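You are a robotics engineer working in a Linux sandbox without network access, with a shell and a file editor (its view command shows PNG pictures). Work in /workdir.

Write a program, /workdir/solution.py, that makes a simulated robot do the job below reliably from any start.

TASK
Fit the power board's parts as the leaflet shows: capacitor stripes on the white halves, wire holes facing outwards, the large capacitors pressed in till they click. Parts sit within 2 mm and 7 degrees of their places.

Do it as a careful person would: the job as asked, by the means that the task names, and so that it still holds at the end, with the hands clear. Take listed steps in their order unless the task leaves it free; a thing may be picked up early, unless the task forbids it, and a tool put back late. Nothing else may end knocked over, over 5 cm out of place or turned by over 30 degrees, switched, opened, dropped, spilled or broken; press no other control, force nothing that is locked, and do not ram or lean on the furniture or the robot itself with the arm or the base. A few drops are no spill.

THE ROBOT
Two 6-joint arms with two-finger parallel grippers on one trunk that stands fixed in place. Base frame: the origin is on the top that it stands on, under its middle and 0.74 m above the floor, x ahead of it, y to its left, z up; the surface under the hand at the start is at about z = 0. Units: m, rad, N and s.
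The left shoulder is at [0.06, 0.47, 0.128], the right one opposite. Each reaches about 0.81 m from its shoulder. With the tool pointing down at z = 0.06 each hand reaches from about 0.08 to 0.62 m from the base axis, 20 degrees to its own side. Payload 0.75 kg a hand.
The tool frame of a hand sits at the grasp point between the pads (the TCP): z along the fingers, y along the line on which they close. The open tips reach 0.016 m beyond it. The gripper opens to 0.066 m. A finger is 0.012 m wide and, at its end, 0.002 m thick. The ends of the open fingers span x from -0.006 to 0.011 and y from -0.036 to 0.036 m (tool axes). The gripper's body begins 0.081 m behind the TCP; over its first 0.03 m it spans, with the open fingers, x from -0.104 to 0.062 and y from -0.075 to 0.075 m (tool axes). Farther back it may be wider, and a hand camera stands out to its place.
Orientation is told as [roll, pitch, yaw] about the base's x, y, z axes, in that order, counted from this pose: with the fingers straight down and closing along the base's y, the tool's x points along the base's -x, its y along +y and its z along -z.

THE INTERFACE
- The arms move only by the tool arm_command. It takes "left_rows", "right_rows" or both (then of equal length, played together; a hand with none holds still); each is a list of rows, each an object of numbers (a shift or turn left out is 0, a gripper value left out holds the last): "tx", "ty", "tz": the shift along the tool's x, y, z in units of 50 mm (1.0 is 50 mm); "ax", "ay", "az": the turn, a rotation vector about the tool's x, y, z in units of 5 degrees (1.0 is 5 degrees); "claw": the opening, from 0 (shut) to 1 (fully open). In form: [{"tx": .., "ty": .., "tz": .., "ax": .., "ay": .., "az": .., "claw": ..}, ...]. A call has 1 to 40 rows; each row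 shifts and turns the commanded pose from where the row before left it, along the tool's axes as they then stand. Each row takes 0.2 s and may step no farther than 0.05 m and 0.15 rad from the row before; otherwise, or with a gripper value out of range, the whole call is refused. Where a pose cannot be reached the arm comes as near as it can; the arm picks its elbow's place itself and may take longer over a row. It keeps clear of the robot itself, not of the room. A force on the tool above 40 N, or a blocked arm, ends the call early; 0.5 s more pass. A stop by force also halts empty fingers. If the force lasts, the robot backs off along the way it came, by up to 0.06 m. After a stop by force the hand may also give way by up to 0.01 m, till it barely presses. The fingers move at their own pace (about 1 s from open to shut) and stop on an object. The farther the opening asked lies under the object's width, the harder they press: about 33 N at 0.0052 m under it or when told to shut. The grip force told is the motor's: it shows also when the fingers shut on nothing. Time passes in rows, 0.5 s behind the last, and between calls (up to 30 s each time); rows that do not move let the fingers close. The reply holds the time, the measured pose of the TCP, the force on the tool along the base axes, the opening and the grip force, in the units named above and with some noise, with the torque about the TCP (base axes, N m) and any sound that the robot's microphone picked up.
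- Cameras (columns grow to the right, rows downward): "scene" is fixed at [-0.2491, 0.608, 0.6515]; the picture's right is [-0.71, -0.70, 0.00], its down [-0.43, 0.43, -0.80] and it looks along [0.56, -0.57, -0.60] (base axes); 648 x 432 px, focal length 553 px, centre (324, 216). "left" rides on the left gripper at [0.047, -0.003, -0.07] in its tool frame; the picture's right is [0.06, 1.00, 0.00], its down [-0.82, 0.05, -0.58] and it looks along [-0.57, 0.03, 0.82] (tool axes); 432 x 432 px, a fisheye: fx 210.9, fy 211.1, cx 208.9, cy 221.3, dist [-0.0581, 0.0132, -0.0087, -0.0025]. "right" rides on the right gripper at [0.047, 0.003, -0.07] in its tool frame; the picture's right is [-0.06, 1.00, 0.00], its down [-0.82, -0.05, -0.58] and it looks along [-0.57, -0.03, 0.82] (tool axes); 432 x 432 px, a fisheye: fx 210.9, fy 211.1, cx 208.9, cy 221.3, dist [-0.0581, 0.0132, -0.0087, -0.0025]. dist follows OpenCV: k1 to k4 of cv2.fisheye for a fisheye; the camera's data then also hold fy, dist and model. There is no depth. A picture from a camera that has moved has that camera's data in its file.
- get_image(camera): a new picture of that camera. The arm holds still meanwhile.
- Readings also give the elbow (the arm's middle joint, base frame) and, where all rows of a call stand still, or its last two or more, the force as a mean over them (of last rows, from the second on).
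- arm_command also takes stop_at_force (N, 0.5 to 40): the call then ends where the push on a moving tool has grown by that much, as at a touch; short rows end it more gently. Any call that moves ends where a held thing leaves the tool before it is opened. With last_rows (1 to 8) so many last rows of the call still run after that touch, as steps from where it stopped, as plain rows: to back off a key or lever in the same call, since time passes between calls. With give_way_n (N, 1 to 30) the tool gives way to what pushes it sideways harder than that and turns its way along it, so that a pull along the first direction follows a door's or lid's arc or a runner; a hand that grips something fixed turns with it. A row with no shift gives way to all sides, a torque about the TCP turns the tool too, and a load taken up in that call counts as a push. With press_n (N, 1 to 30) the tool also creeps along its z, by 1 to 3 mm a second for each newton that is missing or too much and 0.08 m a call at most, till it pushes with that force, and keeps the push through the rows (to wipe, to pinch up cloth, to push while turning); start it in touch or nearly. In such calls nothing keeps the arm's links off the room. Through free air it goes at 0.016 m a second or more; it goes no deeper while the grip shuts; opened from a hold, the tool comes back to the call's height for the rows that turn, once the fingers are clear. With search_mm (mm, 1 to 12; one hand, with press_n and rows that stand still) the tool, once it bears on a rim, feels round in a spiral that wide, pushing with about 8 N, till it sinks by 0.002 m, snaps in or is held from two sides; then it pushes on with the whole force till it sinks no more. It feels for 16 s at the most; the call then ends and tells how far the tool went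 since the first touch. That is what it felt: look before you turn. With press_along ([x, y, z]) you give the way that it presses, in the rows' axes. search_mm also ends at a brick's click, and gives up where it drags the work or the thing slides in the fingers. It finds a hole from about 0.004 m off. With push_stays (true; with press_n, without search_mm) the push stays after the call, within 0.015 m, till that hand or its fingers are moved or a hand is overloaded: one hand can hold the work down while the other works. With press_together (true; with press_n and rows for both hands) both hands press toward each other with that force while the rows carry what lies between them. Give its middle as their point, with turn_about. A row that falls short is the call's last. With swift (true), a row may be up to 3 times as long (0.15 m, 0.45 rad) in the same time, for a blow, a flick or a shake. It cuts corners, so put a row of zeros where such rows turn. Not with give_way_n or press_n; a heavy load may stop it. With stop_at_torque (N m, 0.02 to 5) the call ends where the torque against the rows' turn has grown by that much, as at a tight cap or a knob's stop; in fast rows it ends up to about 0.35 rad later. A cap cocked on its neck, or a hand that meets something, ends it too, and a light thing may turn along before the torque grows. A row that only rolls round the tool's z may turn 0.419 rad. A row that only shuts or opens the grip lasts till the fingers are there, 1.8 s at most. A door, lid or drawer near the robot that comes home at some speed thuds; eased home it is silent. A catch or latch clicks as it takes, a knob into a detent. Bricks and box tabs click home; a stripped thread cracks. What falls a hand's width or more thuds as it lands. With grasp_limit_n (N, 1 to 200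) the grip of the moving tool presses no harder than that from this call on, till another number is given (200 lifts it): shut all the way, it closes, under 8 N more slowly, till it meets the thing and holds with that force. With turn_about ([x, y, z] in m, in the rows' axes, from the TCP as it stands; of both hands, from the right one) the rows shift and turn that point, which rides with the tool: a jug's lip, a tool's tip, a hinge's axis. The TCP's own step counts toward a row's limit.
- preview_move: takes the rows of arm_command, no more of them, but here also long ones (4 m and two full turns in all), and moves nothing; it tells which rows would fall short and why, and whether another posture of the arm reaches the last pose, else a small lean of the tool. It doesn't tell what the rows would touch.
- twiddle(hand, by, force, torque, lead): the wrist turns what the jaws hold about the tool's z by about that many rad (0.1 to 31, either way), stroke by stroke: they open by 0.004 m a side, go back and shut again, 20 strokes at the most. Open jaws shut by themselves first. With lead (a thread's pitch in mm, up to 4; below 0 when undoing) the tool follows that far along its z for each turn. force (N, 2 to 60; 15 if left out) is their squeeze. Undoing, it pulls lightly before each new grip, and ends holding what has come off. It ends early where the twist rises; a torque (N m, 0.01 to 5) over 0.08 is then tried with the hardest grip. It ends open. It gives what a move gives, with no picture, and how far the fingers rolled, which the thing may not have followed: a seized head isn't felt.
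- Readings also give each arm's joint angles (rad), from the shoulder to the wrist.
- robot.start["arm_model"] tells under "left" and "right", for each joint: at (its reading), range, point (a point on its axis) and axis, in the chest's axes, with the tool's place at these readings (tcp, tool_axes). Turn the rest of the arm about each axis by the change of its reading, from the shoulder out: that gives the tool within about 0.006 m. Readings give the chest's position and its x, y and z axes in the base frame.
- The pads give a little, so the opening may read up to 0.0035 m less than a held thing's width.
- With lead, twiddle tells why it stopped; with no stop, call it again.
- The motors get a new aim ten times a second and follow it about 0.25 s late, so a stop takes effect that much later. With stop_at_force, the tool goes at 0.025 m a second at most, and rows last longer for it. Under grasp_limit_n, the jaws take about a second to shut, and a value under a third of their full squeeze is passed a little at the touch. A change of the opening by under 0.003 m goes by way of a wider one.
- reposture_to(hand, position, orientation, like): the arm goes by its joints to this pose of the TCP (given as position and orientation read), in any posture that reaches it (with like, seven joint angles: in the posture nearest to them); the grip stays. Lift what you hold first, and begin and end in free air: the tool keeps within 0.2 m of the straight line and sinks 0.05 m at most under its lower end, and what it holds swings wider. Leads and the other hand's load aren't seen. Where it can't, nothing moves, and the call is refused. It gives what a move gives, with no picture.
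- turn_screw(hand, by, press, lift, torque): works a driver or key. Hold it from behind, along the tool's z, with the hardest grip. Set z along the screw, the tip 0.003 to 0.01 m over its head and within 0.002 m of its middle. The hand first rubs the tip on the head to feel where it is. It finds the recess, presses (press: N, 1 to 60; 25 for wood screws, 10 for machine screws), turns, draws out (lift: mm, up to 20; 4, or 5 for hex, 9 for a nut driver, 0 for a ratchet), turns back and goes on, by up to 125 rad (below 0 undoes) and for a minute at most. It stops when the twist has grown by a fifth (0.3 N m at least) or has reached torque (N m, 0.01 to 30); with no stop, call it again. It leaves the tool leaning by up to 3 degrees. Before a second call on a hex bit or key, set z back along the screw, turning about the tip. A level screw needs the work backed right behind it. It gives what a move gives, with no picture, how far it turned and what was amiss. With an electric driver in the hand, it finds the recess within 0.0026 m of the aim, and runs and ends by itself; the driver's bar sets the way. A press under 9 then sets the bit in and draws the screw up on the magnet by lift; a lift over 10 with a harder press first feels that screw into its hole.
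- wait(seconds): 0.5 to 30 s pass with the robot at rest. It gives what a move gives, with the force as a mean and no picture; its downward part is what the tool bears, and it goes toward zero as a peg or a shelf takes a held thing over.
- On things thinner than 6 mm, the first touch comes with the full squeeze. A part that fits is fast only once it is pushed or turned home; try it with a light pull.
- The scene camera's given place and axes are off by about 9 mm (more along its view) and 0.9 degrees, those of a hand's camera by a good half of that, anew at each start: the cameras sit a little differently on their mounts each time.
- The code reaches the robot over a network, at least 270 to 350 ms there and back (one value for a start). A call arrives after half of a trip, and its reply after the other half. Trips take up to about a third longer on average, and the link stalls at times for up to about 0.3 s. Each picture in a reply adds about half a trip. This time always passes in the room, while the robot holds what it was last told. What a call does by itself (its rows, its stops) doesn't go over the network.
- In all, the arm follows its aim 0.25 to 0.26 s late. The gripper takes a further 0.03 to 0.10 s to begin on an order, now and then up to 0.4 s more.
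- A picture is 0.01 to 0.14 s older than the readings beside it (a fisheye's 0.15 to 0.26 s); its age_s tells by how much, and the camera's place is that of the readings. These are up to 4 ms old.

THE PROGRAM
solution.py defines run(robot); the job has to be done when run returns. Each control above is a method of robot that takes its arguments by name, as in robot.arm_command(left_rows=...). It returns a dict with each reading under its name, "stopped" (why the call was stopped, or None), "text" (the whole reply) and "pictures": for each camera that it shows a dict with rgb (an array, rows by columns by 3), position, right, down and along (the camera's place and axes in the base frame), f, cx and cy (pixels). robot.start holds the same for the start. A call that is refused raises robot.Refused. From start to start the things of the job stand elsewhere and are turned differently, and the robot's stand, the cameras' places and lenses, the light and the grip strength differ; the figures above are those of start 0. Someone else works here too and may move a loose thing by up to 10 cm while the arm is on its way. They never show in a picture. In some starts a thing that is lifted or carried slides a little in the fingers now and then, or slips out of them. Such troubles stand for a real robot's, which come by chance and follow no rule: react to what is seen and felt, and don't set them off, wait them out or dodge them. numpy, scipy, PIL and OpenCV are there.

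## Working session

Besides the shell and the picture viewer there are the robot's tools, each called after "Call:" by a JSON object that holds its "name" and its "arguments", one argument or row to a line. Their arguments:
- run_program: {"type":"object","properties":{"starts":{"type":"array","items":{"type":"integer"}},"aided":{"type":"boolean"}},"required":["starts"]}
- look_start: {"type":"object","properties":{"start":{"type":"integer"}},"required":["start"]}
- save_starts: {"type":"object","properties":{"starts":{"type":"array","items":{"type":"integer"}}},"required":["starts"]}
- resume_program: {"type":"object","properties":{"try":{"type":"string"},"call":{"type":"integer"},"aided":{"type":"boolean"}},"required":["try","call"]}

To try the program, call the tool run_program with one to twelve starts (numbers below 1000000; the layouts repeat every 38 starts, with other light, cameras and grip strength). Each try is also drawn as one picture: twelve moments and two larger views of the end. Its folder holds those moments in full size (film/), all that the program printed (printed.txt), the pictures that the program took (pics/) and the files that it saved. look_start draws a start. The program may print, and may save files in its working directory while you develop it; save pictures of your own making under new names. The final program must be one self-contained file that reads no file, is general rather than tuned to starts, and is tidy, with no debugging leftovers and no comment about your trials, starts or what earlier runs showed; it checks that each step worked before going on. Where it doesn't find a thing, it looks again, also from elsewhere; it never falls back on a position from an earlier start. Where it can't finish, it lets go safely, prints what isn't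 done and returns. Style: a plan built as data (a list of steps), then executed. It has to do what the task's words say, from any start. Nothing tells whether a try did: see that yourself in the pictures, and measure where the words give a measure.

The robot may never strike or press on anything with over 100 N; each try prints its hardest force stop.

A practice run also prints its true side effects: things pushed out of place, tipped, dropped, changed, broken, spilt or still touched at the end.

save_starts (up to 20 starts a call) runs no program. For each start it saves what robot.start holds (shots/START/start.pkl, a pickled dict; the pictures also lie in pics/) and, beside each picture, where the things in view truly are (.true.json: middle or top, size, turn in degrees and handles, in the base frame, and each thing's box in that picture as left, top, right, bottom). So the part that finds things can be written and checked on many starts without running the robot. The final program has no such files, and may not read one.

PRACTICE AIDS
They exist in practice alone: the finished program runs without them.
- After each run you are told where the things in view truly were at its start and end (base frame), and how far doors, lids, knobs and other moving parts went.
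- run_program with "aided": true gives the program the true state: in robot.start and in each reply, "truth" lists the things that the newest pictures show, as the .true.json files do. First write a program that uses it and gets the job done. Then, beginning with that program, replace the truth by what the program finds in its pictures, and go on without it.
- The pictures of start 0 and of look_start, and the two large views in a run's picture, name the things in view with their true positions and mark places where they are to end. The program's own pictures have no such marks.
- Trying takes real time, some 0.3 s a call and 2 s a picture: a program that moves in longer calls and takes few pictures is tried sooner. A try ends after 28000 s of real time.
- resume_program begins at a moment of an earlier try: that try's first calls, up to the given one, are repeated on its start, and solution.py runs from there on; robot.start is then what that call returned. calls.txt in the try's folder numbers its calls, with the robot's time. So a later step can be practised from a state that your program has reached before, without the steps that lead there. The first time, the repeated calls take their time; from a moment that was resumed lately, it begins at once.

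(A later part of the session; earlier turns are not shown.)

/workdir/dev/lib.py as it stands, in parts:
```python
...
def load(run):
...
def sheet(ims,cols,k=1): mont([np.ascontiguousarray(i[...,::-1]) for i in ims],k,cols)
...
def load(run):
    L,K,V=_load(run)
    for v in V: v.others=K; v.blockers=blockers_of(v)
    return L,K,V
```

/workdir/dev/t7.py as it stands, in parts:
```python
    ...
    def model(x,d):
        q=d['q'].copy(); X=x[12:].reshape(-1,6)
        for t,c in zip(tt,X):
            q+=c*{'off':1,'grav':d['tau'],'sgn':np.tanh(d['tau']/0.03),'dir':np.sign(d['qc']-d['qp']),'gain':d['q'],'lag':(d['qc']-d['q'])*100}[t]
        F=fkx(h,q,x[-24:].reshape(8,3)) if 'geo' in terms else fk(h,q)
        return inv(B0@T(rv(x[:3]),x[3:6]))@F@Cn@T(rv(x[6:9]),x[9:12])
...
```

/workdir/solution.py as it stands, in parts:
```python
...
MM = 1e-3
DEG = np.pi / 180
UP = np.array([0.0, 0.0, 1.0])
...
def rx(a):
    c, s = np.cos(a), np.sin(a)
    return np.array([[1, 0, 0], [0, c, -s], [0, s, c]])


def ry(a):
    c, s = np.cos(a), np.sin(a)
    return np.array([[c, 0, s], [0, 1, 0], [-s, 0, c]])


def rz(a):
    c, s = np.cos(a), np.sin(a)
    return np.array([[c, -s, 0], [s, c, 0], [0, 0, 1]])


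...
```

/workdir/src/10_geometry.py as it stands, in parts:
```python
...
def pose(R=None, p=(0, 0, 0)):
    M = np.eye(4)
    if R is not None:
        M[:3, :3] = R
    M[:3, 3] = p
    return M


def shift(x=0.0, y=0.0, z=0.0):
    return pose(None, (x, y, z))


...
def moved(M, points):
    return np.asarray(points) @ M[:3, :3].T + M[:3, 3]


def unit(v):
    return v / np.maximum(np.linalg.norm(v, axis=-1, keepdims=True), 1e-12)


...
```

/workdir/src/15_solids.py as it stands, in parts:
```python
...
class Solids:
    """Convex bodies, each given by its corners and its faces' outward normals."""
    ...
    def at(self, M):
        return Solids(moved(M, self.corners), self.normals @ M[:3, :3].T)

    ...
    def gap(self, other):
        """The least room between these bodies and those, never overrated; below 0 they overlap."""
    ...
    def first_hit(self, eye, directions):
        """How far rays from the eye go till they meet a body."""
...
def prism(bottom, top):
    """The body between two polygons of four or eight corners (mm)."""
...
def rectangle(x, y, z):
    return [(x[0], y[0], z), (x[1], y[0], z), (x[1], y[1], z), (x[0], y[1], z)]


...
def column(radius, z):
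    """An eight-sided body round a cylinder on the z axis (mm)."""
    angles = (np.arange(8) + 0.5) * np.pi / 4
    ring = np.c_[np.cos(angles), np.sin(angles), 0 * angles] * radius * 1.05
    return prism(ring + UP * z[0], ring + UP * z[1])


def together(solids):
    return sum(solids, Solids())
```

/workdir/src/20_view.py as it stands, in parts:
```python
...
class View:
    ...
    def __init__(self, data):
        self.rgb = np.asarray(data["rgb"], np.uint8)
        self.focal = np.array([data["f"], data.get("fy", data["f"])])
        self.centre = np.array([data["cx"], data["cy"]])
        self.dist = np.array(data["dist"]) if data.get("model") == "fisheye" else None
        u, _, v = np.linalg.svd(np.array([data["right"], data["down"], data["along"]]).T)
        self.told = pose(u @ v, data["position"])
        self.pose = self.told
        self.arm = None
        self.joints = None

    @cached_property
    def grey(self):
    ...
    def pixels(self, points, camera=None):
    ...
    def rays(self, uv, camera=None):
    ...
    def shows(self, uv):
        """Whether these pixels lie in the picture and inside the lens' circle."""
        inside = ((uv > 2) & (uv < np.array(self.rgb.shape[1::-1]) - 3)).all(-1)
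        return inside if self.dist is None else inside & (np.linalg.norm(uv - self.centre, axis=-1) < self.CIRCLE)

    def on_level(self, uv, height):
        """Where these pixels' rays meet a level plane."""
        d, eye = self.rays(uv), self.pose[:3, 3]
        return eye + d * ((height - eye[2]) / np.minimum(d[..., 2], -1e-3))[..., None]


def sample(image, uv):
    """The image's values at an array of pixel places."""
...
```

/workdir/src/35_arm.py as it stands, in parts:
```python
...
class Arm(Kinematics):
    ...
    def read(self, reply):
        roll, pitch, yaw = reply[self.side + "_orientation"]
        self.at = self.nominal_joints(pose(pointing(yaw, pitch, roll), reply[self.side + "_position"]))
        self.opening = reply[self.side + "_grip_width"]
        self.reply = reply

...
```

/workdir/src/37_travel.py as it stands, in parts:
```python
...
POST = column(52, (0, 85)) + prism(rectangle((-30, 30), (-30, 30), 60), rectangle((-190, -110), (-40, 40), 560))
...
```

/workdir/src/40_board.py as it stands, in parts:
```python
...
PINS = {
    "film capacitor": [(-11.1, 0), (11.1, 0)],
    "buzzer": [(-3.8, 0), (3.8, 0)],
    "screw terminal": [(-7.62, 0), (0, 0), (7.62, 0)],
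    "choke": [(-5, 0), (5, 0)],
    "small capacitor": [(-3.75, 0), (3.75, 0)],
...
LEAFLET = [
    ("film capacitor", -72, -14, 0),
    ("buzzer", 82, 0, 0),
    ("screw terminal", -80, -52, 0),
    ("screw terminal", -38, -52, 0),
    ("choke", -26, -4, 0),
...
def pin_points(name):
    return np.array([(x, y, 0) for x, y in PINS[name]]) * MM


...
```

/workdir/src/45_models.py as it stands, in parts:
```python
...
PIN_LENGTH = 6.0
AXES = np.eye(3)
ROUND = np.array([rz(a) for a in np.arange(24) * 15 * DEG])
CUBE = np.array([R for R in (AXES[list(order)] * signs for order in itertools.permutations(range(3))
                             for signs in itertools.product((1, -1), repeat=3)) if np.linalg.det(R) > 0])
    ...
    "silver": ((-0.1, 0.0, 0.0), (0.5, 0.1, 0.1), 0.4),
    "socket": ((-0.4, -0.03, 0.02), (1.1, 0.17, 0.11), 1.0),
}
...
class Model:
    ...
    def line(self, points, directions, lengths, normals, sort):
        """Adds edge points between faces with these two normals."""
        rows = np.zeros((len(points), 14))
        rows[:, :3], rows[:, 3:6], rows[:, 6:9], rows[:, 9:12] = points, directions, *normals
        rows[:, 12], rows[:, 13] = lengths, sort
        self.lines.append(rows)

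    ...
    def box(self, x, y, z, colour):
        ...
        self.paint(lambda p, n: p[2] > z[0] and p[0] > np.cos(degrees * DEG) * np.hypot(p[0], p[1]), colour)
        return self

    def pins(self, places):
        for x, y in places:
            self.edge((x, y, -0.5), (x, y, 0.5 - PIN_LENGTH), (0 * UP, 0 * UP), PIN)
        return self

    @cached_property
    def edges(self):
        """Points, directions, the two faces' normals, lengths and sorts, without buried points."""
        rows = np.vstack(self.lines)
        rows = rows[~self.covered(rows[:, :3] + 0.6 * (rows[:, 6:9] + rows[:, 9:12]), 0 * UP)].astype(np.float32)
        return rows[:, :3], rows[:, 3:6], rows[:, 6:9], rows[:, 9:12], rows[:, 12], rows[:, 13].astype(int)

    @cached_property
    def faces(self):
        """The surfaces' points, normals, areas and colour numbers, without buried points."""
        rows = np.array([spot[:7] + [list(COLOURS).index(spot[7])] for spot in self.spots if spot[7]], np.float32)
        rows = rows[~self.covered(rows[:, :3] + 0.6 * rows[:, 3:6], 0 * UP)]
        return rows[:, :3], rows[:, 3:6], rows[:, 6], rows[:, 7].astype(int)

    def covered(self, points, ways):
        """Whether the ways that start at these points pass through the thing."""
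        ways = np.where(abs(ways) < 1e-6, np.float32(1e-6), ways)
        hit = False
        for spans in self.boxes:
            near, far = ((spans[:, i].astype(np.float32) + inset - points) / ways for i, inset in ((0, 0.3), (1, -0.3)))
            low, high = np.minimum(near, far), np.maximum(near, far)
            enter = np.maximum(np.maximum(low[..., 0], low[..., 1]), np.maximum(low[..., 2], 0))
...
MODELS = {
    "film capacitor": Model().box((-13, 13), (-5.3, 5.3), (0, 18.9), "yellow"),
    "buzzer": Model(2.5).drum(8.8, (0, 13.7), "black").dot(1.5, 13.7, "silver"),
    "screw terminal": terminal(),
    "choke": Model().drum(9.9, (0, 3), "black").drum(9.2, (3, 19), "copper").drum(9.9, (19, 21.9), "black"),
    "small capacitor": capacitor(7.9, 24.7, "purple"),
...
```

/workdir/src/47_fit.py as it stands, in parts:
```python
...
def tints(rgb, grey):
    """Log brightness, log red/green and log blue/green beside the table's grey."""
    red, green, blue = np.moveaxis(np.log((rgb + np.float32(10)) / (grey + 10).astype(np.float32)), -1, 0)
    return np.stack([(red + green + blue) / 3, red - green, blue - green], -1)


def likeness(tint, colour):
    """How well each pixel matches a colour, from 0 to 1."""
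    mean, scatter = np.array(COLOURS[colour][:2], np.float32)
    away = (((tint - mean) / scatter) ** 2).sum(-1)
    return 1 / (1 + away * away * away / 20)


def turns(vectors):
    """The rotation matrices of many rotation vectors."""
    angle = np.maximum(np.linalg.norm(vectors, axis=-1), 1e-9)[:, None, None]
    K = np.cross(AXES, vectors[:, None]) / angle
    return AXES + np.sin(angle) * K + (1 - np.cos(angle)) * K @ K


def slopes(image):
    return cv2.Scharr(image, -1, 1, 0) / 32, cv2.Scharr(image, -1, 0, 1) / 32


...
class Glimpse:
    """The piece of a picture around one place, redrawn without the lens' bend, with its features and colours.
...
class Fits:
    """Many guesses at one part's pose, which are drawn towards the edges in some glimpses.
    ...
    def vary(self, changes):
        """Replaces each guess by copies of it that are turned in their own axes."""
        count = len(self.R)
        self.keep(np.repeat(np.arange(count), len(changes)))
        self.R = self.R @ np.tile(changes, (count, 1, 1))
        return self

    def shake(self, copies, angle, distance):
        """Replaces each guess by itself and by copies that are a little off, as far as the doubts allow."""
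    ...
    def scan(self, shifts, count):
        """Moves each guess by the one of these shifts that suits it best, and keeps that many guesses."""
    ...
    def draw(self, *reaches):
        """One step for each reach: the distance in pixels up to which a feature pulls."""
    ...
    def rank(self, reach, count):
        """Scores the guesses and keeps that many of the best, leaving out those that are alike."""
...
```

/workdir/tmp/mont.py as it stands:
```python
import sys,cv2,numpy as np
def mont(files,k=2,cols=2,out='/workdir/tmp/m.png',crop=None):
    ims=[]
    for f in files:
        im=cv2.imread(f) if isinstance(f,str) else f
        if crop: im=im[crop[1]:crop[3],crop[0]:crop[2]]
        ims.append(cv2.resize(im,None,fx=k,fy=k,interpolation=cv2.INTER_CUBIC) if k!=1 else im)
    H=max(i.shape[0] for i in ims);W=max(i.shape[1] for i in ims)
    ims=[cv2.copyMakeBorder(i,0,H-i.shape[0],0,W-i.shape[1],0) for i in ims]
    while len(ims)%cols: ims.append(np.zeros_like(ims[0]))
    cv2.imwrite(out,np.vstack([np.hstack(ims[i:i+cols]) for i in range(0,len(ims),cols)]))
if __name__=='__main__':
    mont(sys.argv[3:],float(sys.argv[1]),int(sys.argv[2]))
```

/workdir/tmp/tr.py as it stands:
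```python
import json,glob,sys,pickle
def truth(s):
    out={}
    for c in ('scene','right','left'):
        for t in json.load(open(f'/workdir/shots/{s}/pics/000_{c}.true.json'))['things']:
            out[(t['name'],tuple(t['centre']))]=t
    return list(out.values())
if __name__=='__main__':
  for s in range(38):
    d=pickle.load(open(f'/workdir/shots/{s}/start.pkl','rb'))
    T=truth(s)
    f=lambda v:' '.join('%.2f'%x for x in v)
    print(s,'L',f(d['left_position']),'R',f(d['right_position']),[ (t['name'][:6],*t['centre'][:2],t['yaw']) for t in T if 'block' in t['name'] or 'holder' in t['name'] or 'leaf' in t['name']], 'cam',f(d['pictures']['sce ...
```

View /workdir/tmp/m.png

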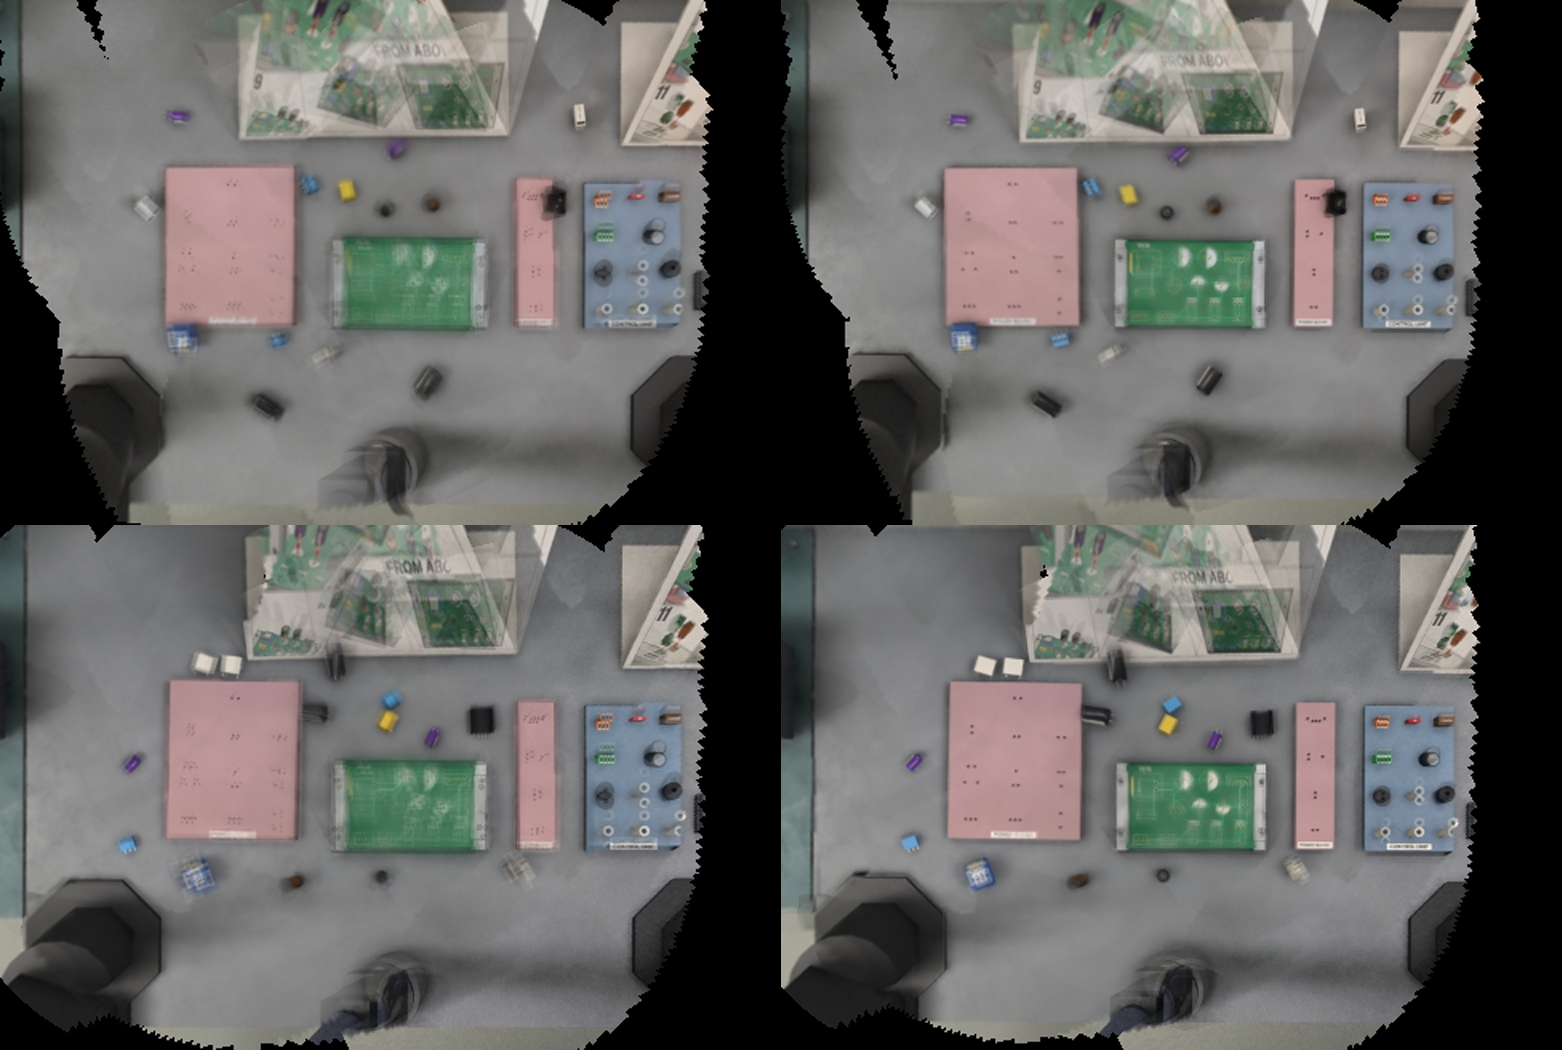

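```bash
cd /workdir; python - <<'E'
p='src/20_view.py'; s=open(p).read()
s=s.replace('''        self.joints = None
''','''        self.joints = None
        self.blockers = Solids()
''')
s=s.replace('''    def on_level(''','''    @cached_property
    def clear(self):
        """A picture that is 1 where the robot does not block the sight."""
        uv = np.stack(np.meshgrid(*(np.arange(0, n, 4) + 1.5 for n in self.rgb.shape[1::-1])), -1)
        free = np.isinf(self.blockers.first_hit(self.pose[:3, 3], self.rays(uv).reshape(-1, 3))).reshape(uv.shape[:2])
        return cv2.resize(cv2.erode((free & self.shows(uv)).astype(np.float32), np.ones((5, 5))), self.rgb.shape[1::-1])

    def worth(self, points):
        """How good this picture is for points on the table: best from near by and from above."""
        way = points - self.pose[:3, 3]
        squared = (way * way).sum(-1)
        return sample(self.clear, self.pixels(points)) * way[..., 2] ** 4 / squared ** 3 * (squared < 0.42 ** 2)

    def on_level(''')
open(p,'w').write(s)
E
cat > src/46_kinds.py <<'E'


class Kind:
    """One sort of part. Its frame lies in the middle of its underside, with the pins along -z."""

    def __init__(self, name):
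        self.name, self.pins = name, pin_points(name)
        self.model = MODELS[name].pins(PINS[name])
        self.round = not self.model.boxes
        corners = np.array([[(-r, r), (-r, r), z] for r, *z in self.model.drums] + self.model.boxes)
        low, high = corners[..., 0].min(0), corners[..., 1].max(0)
        self.size, self.middle = (high - low) * MM, (high + low) / 2 * MM
        self.radius = np.linalg.norm(self.size) / 2
        spans = [(self.pins[:, i].min() / MM - 0.7, self.pins[:, i].max() / MM + 0.7) for i in (0, 1)]
        self.body = column(high[0], (0, high[2])) if self.round else box(*zip(low, high))
        self.solids = self.body + box(*spans, (-PIN_LENGTH, 0))

    def lowest(self, R):
        """How far the part reaches below its middle in each of these turns."""
        up = R[:, 2]
        reach = abs(up) @ self.size / 2
        if self.round:
            reach = np.hypot(up[:, 0], up[:, 1]) * self.size[0] / 2 + abs(up[:, 2]) * self.size[2] / 2
        return np.maximum(reach, (up @ (self.middle + UP * PIN_LENGTH * MM - self.pins).T).max(1))


KINDS = {name: Kind(name) for name in MODELS}


class Part:
    """A part with its pose: in the room, or in the tool frame of the arm that holds it."""

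    def __init__(self, kind, pose):
        self.kind, self.pose, self.holder, self.place = kind, pose, None, None

    @property
    def centre(self):
        return moved(self.pose, self.kind.middle)

    def solids(self):
        return self.kind.solids.at(self.pose)
E
cat > src/50_survey.py <<'E'


# ---------------------------------------------------------------- finding things on the table

BLOCK_TOP = 0.012
HALF_TURNS = np.array([AXES, rz(np.pi), rx(np.pi), ry(np.pi)])
SPINS = np.array([flip @ spin for flip in HALF_TURNS[::2] for spin in ROUND])
FLAT = np.array([spin @ R for R in (AXES, rx(np.pi), *(r(a * DEG) for r in (rx, ry) for a in (90, -90))) for spin in ROUND])
ASLANT = np.array([heading @ ry(tilt * DEG) @ spin
                   for spin in ROUND[:12:2] for tilt in (20, 45, 70, 90) for heading in ROUND[::2]])
HOLDER = (box((-120, 120), (-72, 72), (-22, 0.5)) + box((-120, -98), (-72, 72), (0, 6)) + box((98, 120), (-72, 72), (0, 6)))
STAND = prism(rectangle((0, 195), (-211, 211), 0), rectangle((128, 195), (-211, 211), 267))

# The colours by which the parts stand out from the table.
SIGNS = {
    ("yellow",): ["film capacitor"],
    ("sky",): ["screw terminal"],
    ("blue",): ["transformer"],
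    ("purple",): ["small capacitor"],
    ("bright",): ["power relay"],
    ("black", "copper"): ["buzzer", "choke", "heat sink", "large capacitor"],
}


def disc(radius, step, axes=(0, 1)):
    """Shifts that fill a disc in the plane of two axes."""
    steps = np.arange(-round(radius / step), round(radius / step) + 1) * step
    return np.array([(a, b) for a in steps for b in steps if np.hypot(a, b) < radius + step / 2]) @ AXES[list(axes)]


def fit_resting(kind, glimpses, centre, floors=(0.0, BLOCK_TOP)):
    """The likeliest pose of a part that lies, stands or leans near a point."""
    R = FLAT[np.r_[0, 24, 96:120]] if kind.round else FLAT
    upright = R[R[:, 2, 2] > 0.9]
    heights = [floor + kind.lowest(R) for floor in floors] + [np.full(len(upright), floor + kind.middle[2]) for floor in floors[1:]]
    R, heights = np.vstack([R] * len(floors) + [upright] * (len(floors) - 1)), np.concatenate(heights)
    flat = Fits(kind, glimpses, R, centre * [1, 1, 0] + heights[:, None] * UP, [0.02, 0.02, 0.5, 0.01, 0.01, 0.0007])
    flat.bonus = -40.0 * (R[:, 2, 2] < -0.9)
    flat.scan(disc(0.012, 0.002), 30).draw(3, 2).scan(disc(0.0045, 0.0015), 20).draw(2, 1.5).rank(1.5, 6)
    if kind.round:
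        flat.vary(ROUND).draw(3, 2).rank(1.5, 10)
    flat.shake(4, 0.08, 0.0015).draw(2, 1.5, 1.2, 1).rank(1, 8)
    if flat.share[0] < -0.1:
        return flat
    R = ASLANT[:36] if kind.round else ASLANT
    aslant = Fits(kind, glimpses, R, centre * [1, 1, 0] + kind.lowest(R)[:, None] * UP, [0.5] * 3 + [0.01, 0.01, 0.004])
    aslant.scan(disc(0.012, 0.002), 30).draw(5, 3, 2).scan(disc(0.0045, 0.0015), 20).draw(3, 2).rank(1.8, 3)
    aslant.vary(SPINS if kind.round else CUBE).bonus = -40.0 * (aslant.R[:, 2, 2] < -0.3)
    aslant.draw(3, 2).rank(1.5, 6).shake(5, 0.08, 0.002).draw(2.5, 1.5, 1.2, 1).rank(1, 8)
    return aslant if aslant.score[0] > 1.12 * abs(flat.score[0]) + 5 else flat


class Mosaic:
    """The table from above, put together from pictures on a level plane."""

    STEP = 0.0025
    XS, YS = np.arange(-0.08, 0.7, STEP), np.arange(-0.6, 0.6, STEP)

    def __init__(self, views, height):
        self.points = np.stack(np.broadcast_arrays(self.XS[:, None], self.YS, height), -1)
        colours, weights = np.zeros(self.points.shape), np.zeros(self.points.shape[:2])
        for view in views:
            near = np.linalg.norm(self.points - view.pose[:3, 3], axis=-1) < 0.42
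            points = self.points[near]
            weight = view.worth(points)
            colours[near] += weight[:, None] * sample(view.rgb.astype(np.float32), view.pixels(points)) / view.grey
            weights[near] += weight
        self.seen = weights > 0.1
        colours = np.where(self.seen[..., None], colours / np.maximum(weights, 0.1)[..., None], 1)
        self.tint = tints(140 * colours, np.full(3, 140.0)).astype(np.float32)

    def blocks(self, colour):
        """The pose and half sizes (mm) of each big rectangle of a colour."""
        mask = cv2.morphologyEx((likeness(self.tint, colour) > 0.5).astype(np.uint8), cv2.MORPH_OPEN, np.ones((5, 5)))
        mask = cv2.morphologyEx(mask, cv2.MORPH_CLOSE, np.ones((3, 3)))
        for outline in cv2.findContours(mask, cv2.RETR_EXTERNAL, cv2.CHAIN_APPROX_SIMPLE)[0]:
            if cv2.contourArea(outline) * self.STEP ** 2 > 0.006:
                (x, y), sizes, angle = cv2.minAreaRect(np.ascontiguousarray(outline[..., ::-1]))
                middle = (self.XS[0] + x * self.STEP, self.YS[0] + y * self.STEP, 0)
                yield pose(rz(angle * DEG), middle), np.array(sizes) * self.STEP / MM / 2 + 1

    def stands(self):
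        """The poses of the leaflets' stands, found by the edges of their pale feet."""
        inner = cv2.erode(self.seen.astype(np.float32), np.ones((5, 5)))
        dy, dx = (np.clip(g, -0.05, 0.05) * inner for g in slopes(cv2.GaussianBlur(self.tint[..., 0], (0, 0), 1)))
        yaws, scores = np.arange(-6, 6.1, 0.5) * DEG, []
        for yaw in yaws:
            front, sides = np.zeros((2, 181, 181), np.float32)
            corners = np.array([(0.12, -0.21, 0), (0, -0.21, 0), (0, 0.21, 0), (0.12, 0.21, 0)]) @ rz(yaw).T
            ends = np.rint(corners[:, 1::-1] / self.STEP + 90).astype(int).tolist()
            for kernel, i, value in ((sides, 0, 1), (front, 1, 1), (sides, 2, -1)):
                cv2.line(kernel, ends[i], ends[i + 1], value)
            scores.append(sum(cv2.filter2D(g, -1, k, borderType=cv2.BORDER_CONSTANT) for g, k in ((dx, front), (dy, sides))))
        scores = np.array(scores) * (self.XS > 0.42)[:, None]
        while scores.max() > 1.5:
            k, i, j = np.unravel_index(scores.argmax(), scores.shape)
            yield pose(rz(yaws[k]), (self.XS[i], self.YS[j], 0))
            scores[..., abs(self.YS - self.YS[j]) < 0.41] = 0

    def sign(self, colours):
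        return cv2.GaussianBlur(np.max([likeness(self.tint, colour) for colour in colours], 0), (0, 0), 1.3)


def find_fixtures(views, board):
    """The solid things on the table; those of them on which no part of this job lies; and the parts' blocks."""
    mosaic = Mosaic(views, BLOCK_TOP)
    blocks = together(box((-a, a), (-b, b), (0, 12)).at(M) for M, (a, b) in mosaic.blocks("pink"))
    foreign = together(STAND.at(M) for M in Mosaic(views, 0.003).stands())
    for M, (a, b) in mosaic.blocks("steel blue"):
        foreign += (box((-a, a), (-b, b), (0, 12)) + box((12 - a, a - 12), (12 - b, b - 12), (0, 42))).at(M)
    return HOLDER.at(board) + blocks + foreign, foreign, blocks


def best_views(views, point, count):
    """Good pictures of a point that look from different sides."""
    worth = np.array([view.worth(point[None])[0] for view in views])
    sights = unit(np.array([point - view.pose[:3, 3] for view in views]))
    chosen = []
    while len(chosen) < count and worth.max() > 0.5:
        chosen.append(views[worth.argmax()])
        worth = worth * np.minimum(np.arccos(np.minimum(sights @ sights[worth.argmax()], 1)) / 0.5, 1) ** 2
    return chosen


def find_parts(views, wanted, barred, screens, floors=(0.0, BLOCK_TOP)):
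    """Parts of the wanted kinds, one for each name at most, outside the barred solids. Screens may hide them."""
    mosaics, options = [Mosaic(views, height) for height in (0.013, 0.027)], []
    for colours, names in SIGNS.items():
        names = [name for name in names if name in wanted]
        if not names:
            continue
        sign = cv2.GaussianBlur(np.max([mosaic.sign(colours) for mosaic in mosaics], 0), (0, 0), 1.5)
        peaks = (sign == cv2.dilate(sign, np.ones((11, 11)))) & (sign > 0.4)
        for point in mosaics[0].points[peaks]:
            if barred.gap(box((-1, 1), (-1, 1), (-6, -5)).at(shift(*point))) < 0.001:
                continue
            glimpses = [Glimpse(view, point, 0.046, view.blockers + screens, MM) for view in best_views(views, point, 3)]
            options += [fit_resting(KINDS[name], glimpses, point, floors) for name in names if glimpses]
    found, wanted = [], list(wanted)
    for fits in sorted(options, key=lambda fits: -fits.score[0] * fits.share[0]):
        part = Part(fits.kind, fits.pose())
        part.fits = fits
        if fits.share[0] > 0.2 and fits.kind.name in wanted and part.solids().gap(together(p.solids() for p in found)) > -0.004:
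            found.append(part)
            wanted.remove(fits.kind.name)
    find_parts.options = options
    return found
E
python - <<'E'
p='/workdir/src/45_models.py'; s=open(p).read()
s=s.replace('''    "socket":''','''    "bright": ((0.55, 0.03, -0.06), (0.26, 0.08, 0.08), 0.0),
    "pink": ((0.15, 0.23, 0.0), (0.5, 0.075, 0.07), 0.0),
    "steel blue": ((0.05, -0.14, 0.12), (0.5, 0.055, 0.06), 0.0),
    "socket":''')
open(p,'w').write(s)
E
cd dev; cat > s2.py <<'E'
from lib import *
ims=[]
for run in [int(x) for x in sys.argv[1:]] or (25,7,11,21,22,23,4,36):
    L,K,V0=load(f'016_start{run}'); V=[v for v in V0 if v.tag in('cal','survey')]; t0=time.process_time()
    fix,foreign,blocks=find_fixtures(V,L['extra']['board']); t1=time.process_time()
    barred=foreign+HOLDER.at(L['extra']['board'])+POST+together(k.base for k in K.values())
    P=find_parts(V,[n for n,*_ in LEAFLET],barred,fix+POST); t2=time.process_time()
    T={}
    for v in [v for v in V0 if v.tag in('cal','survey')]:
        for t in v.truth or []: T[(t['name'],*np.round(t['centre'],2))]=t
    print(run,'time %.1f %.1f'%(t1-t0,t2-t1),len(find_parts.options),'found',len(P),'min share %.2f'%min(p.fits.share[0] for p in P),'stands',[(c[0,:2].round(3)+c[3,:2].round(3))/2 for c in foreign.corners if c[:,2].max()>0.2],[np.array(t['centre'][:2])-[0.0965,0] for t in T.values() if t['name']=='leaflet'])
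    for t in T.values():
        if t['name'] in PINS:
            d=[np.linalg.norm(moved(p.pose,[0,0,(p.kind.size[2]-0.006)/2])-t['centre']) for p in P if p.kind.name==t['name']]
            if min(d,default=1)>0.009: print('   missed',t['name'],t['centre'],t['tilt'],np.round(d,3))
    print('   best rejected',sorted([(round(float(f.share[0]),2),f.kind.name,f.centre[0].round(2).tolist()) for f in find_parts.options if all(np.linalg.norm(f.centre[0]-p.centre)>0.02 for p in P)])[::-1][:2])
    m=Mosaic(V,0.013); im=(np.exp(m.tint[...,:1]+m.tint[...,[1,0,2]]*[1,0,1])*120).clip(0,255).astype(np.uint8); im=cv2.resize(im,None,fx=1.6,fy=1.6)
    for c,col in [(c,(255,0,0)) for c in fix.corners]+[(c,(255,255,0)) for p in P for c in p.solids().corners]:
        cv2.polylines(im,[cv2.convexHull((((c[:,1::-1]-[m.YS[0],m.XS[0]])/m.STEP+0.5)*1.6).astype(np.int32))],True,col)
    ims.append(im[::-1,::-1])
sheet(ims[:4],2)
E
python s2.py 25 11 22 4
```

```text
Traceback (most recent call last):
  File "/workdir/dev/s2.py", line 7, in <module>
    P=find_parts(V,[n for n,*_ in LEAFLET],barred,fix+POST); t2=time.process_time()
  File "/workdir/src/50_survey.py", line 138, in find_parts
    options += [fit_resting(KINDS[name], glimpses, point, floors) for name in names if glimpses]
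                ~~~~~~~~~~~^^^^^^^^^^^^^^^^^^^^^^^^^^^^^^^^^^^^^^
  File "/workdir/src/50_survey.py", line 49, in fit_resting
    aslant.draw(3, 2).rank(1.5, 6).shake(5, 0.08, 0.002).draw(2.5, 1.5, 1.2, 1).rank(1, 8)
    ~~~~~~~~~~~~~~~~~~~~~~^^^^^^^^
  File "/workdir/src/47_fit.py", line 251, in rank
    score, most = self.bonus - (self.firmness * self.strayed ** 2).sum(1), 1e-6
                  ~~~~~~~~~~~^~~~~~~~~~~~~~~~~~~~~~~~~~~~~~~~~~~~~~~~~~~~
ValueError: operands could not be broadcast together with shapes (3,) (72,) 
```

View /workdir/tmp/m.png

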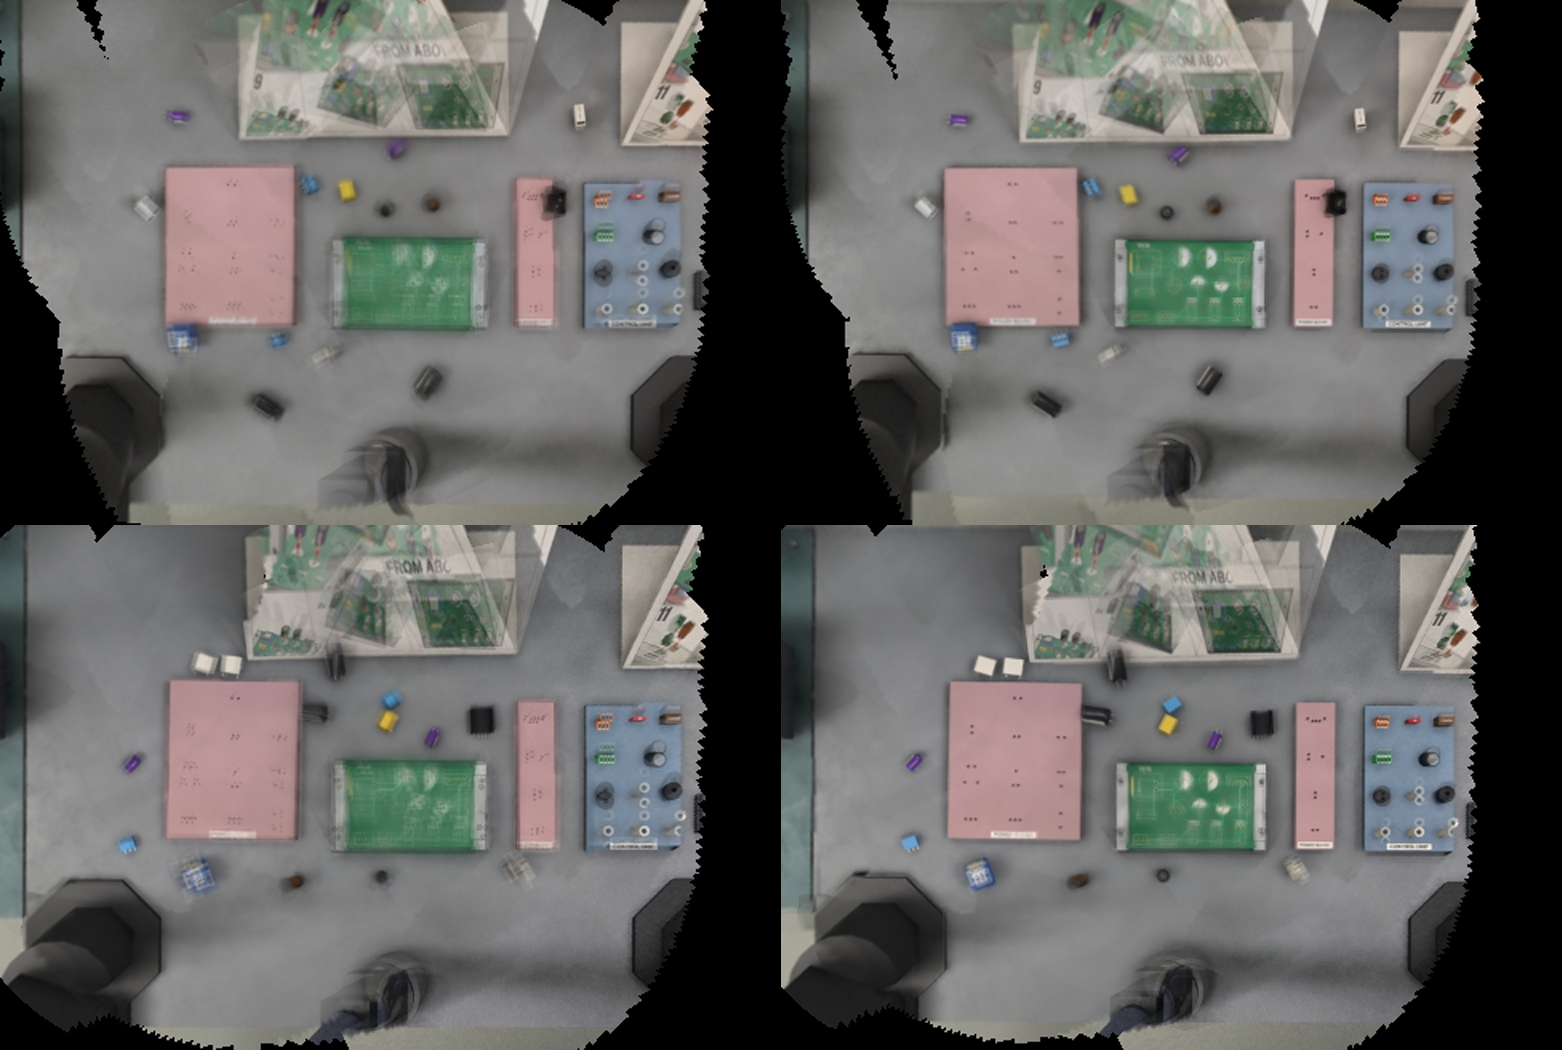

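```bash
cd /workdir; ls; wc -l src/*.py dev/*.py
```

```text
__pycache__
dev
pics
runs
shots
solution.py
src
start0
tmp
    98 src/10_geometry.py
    90 src/15_solids.py
    86 src/20_view.py
   121 src/30_kinematics.py
   142 src/35_arm.py
    50 src/37_travel.py
   183 src/40_board.py
   221 src/45_models.py
    41 src/46_kinds.py
   269 src/47_fit.py
   147 src/50_survey.py
    95 src/60_cell.py
    48 dev/base.py
    26 dev/cam.py
    20 dev/cols.py
    32 dev/d1.py
    70 dev/dims.py
    12 dev/dry.py
    21 dev/e1.py
    37 dev/e2.py
    45 dev/e3.py
    38 dev/e4.py
    86 dev/e5.py
    50 dev/e6.py
    49 dev/e7.py
    48 dev/e8.py
    54 dev/e9.py
    14 dev/f1.py
    43 dev/f2.py
    12 dev/hooks.py
    28 dev/kin.py
    79 dev/lib.py
    23 dev/pre.py
    15 dev/rec.py
    19 dev/s1.py
    21 dev/s2.py
    14 dev/t.py
    15 dev/t1.py
    13 dev/t2.py
    10 dev/t3.py
    46 dev/t4.py
    27 dev/t5.py
    42 dev/t6.py
    25 dev/t7.py
     7 dev/t8.py
    13 dev/t9.py
     7 dev/u1.py
     5 dev/u2.py
    19 dev/u3.py
     6 dev/v1.py
    22 dev/v2.py
     9 dev/v3.py
     7 dev/v4.py
    18 dev/v5.py
    11 dev/v6.py
     7 dev/v7.py
    11 dev/v8.py
    50 dev/xh.py
  2817 total
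```

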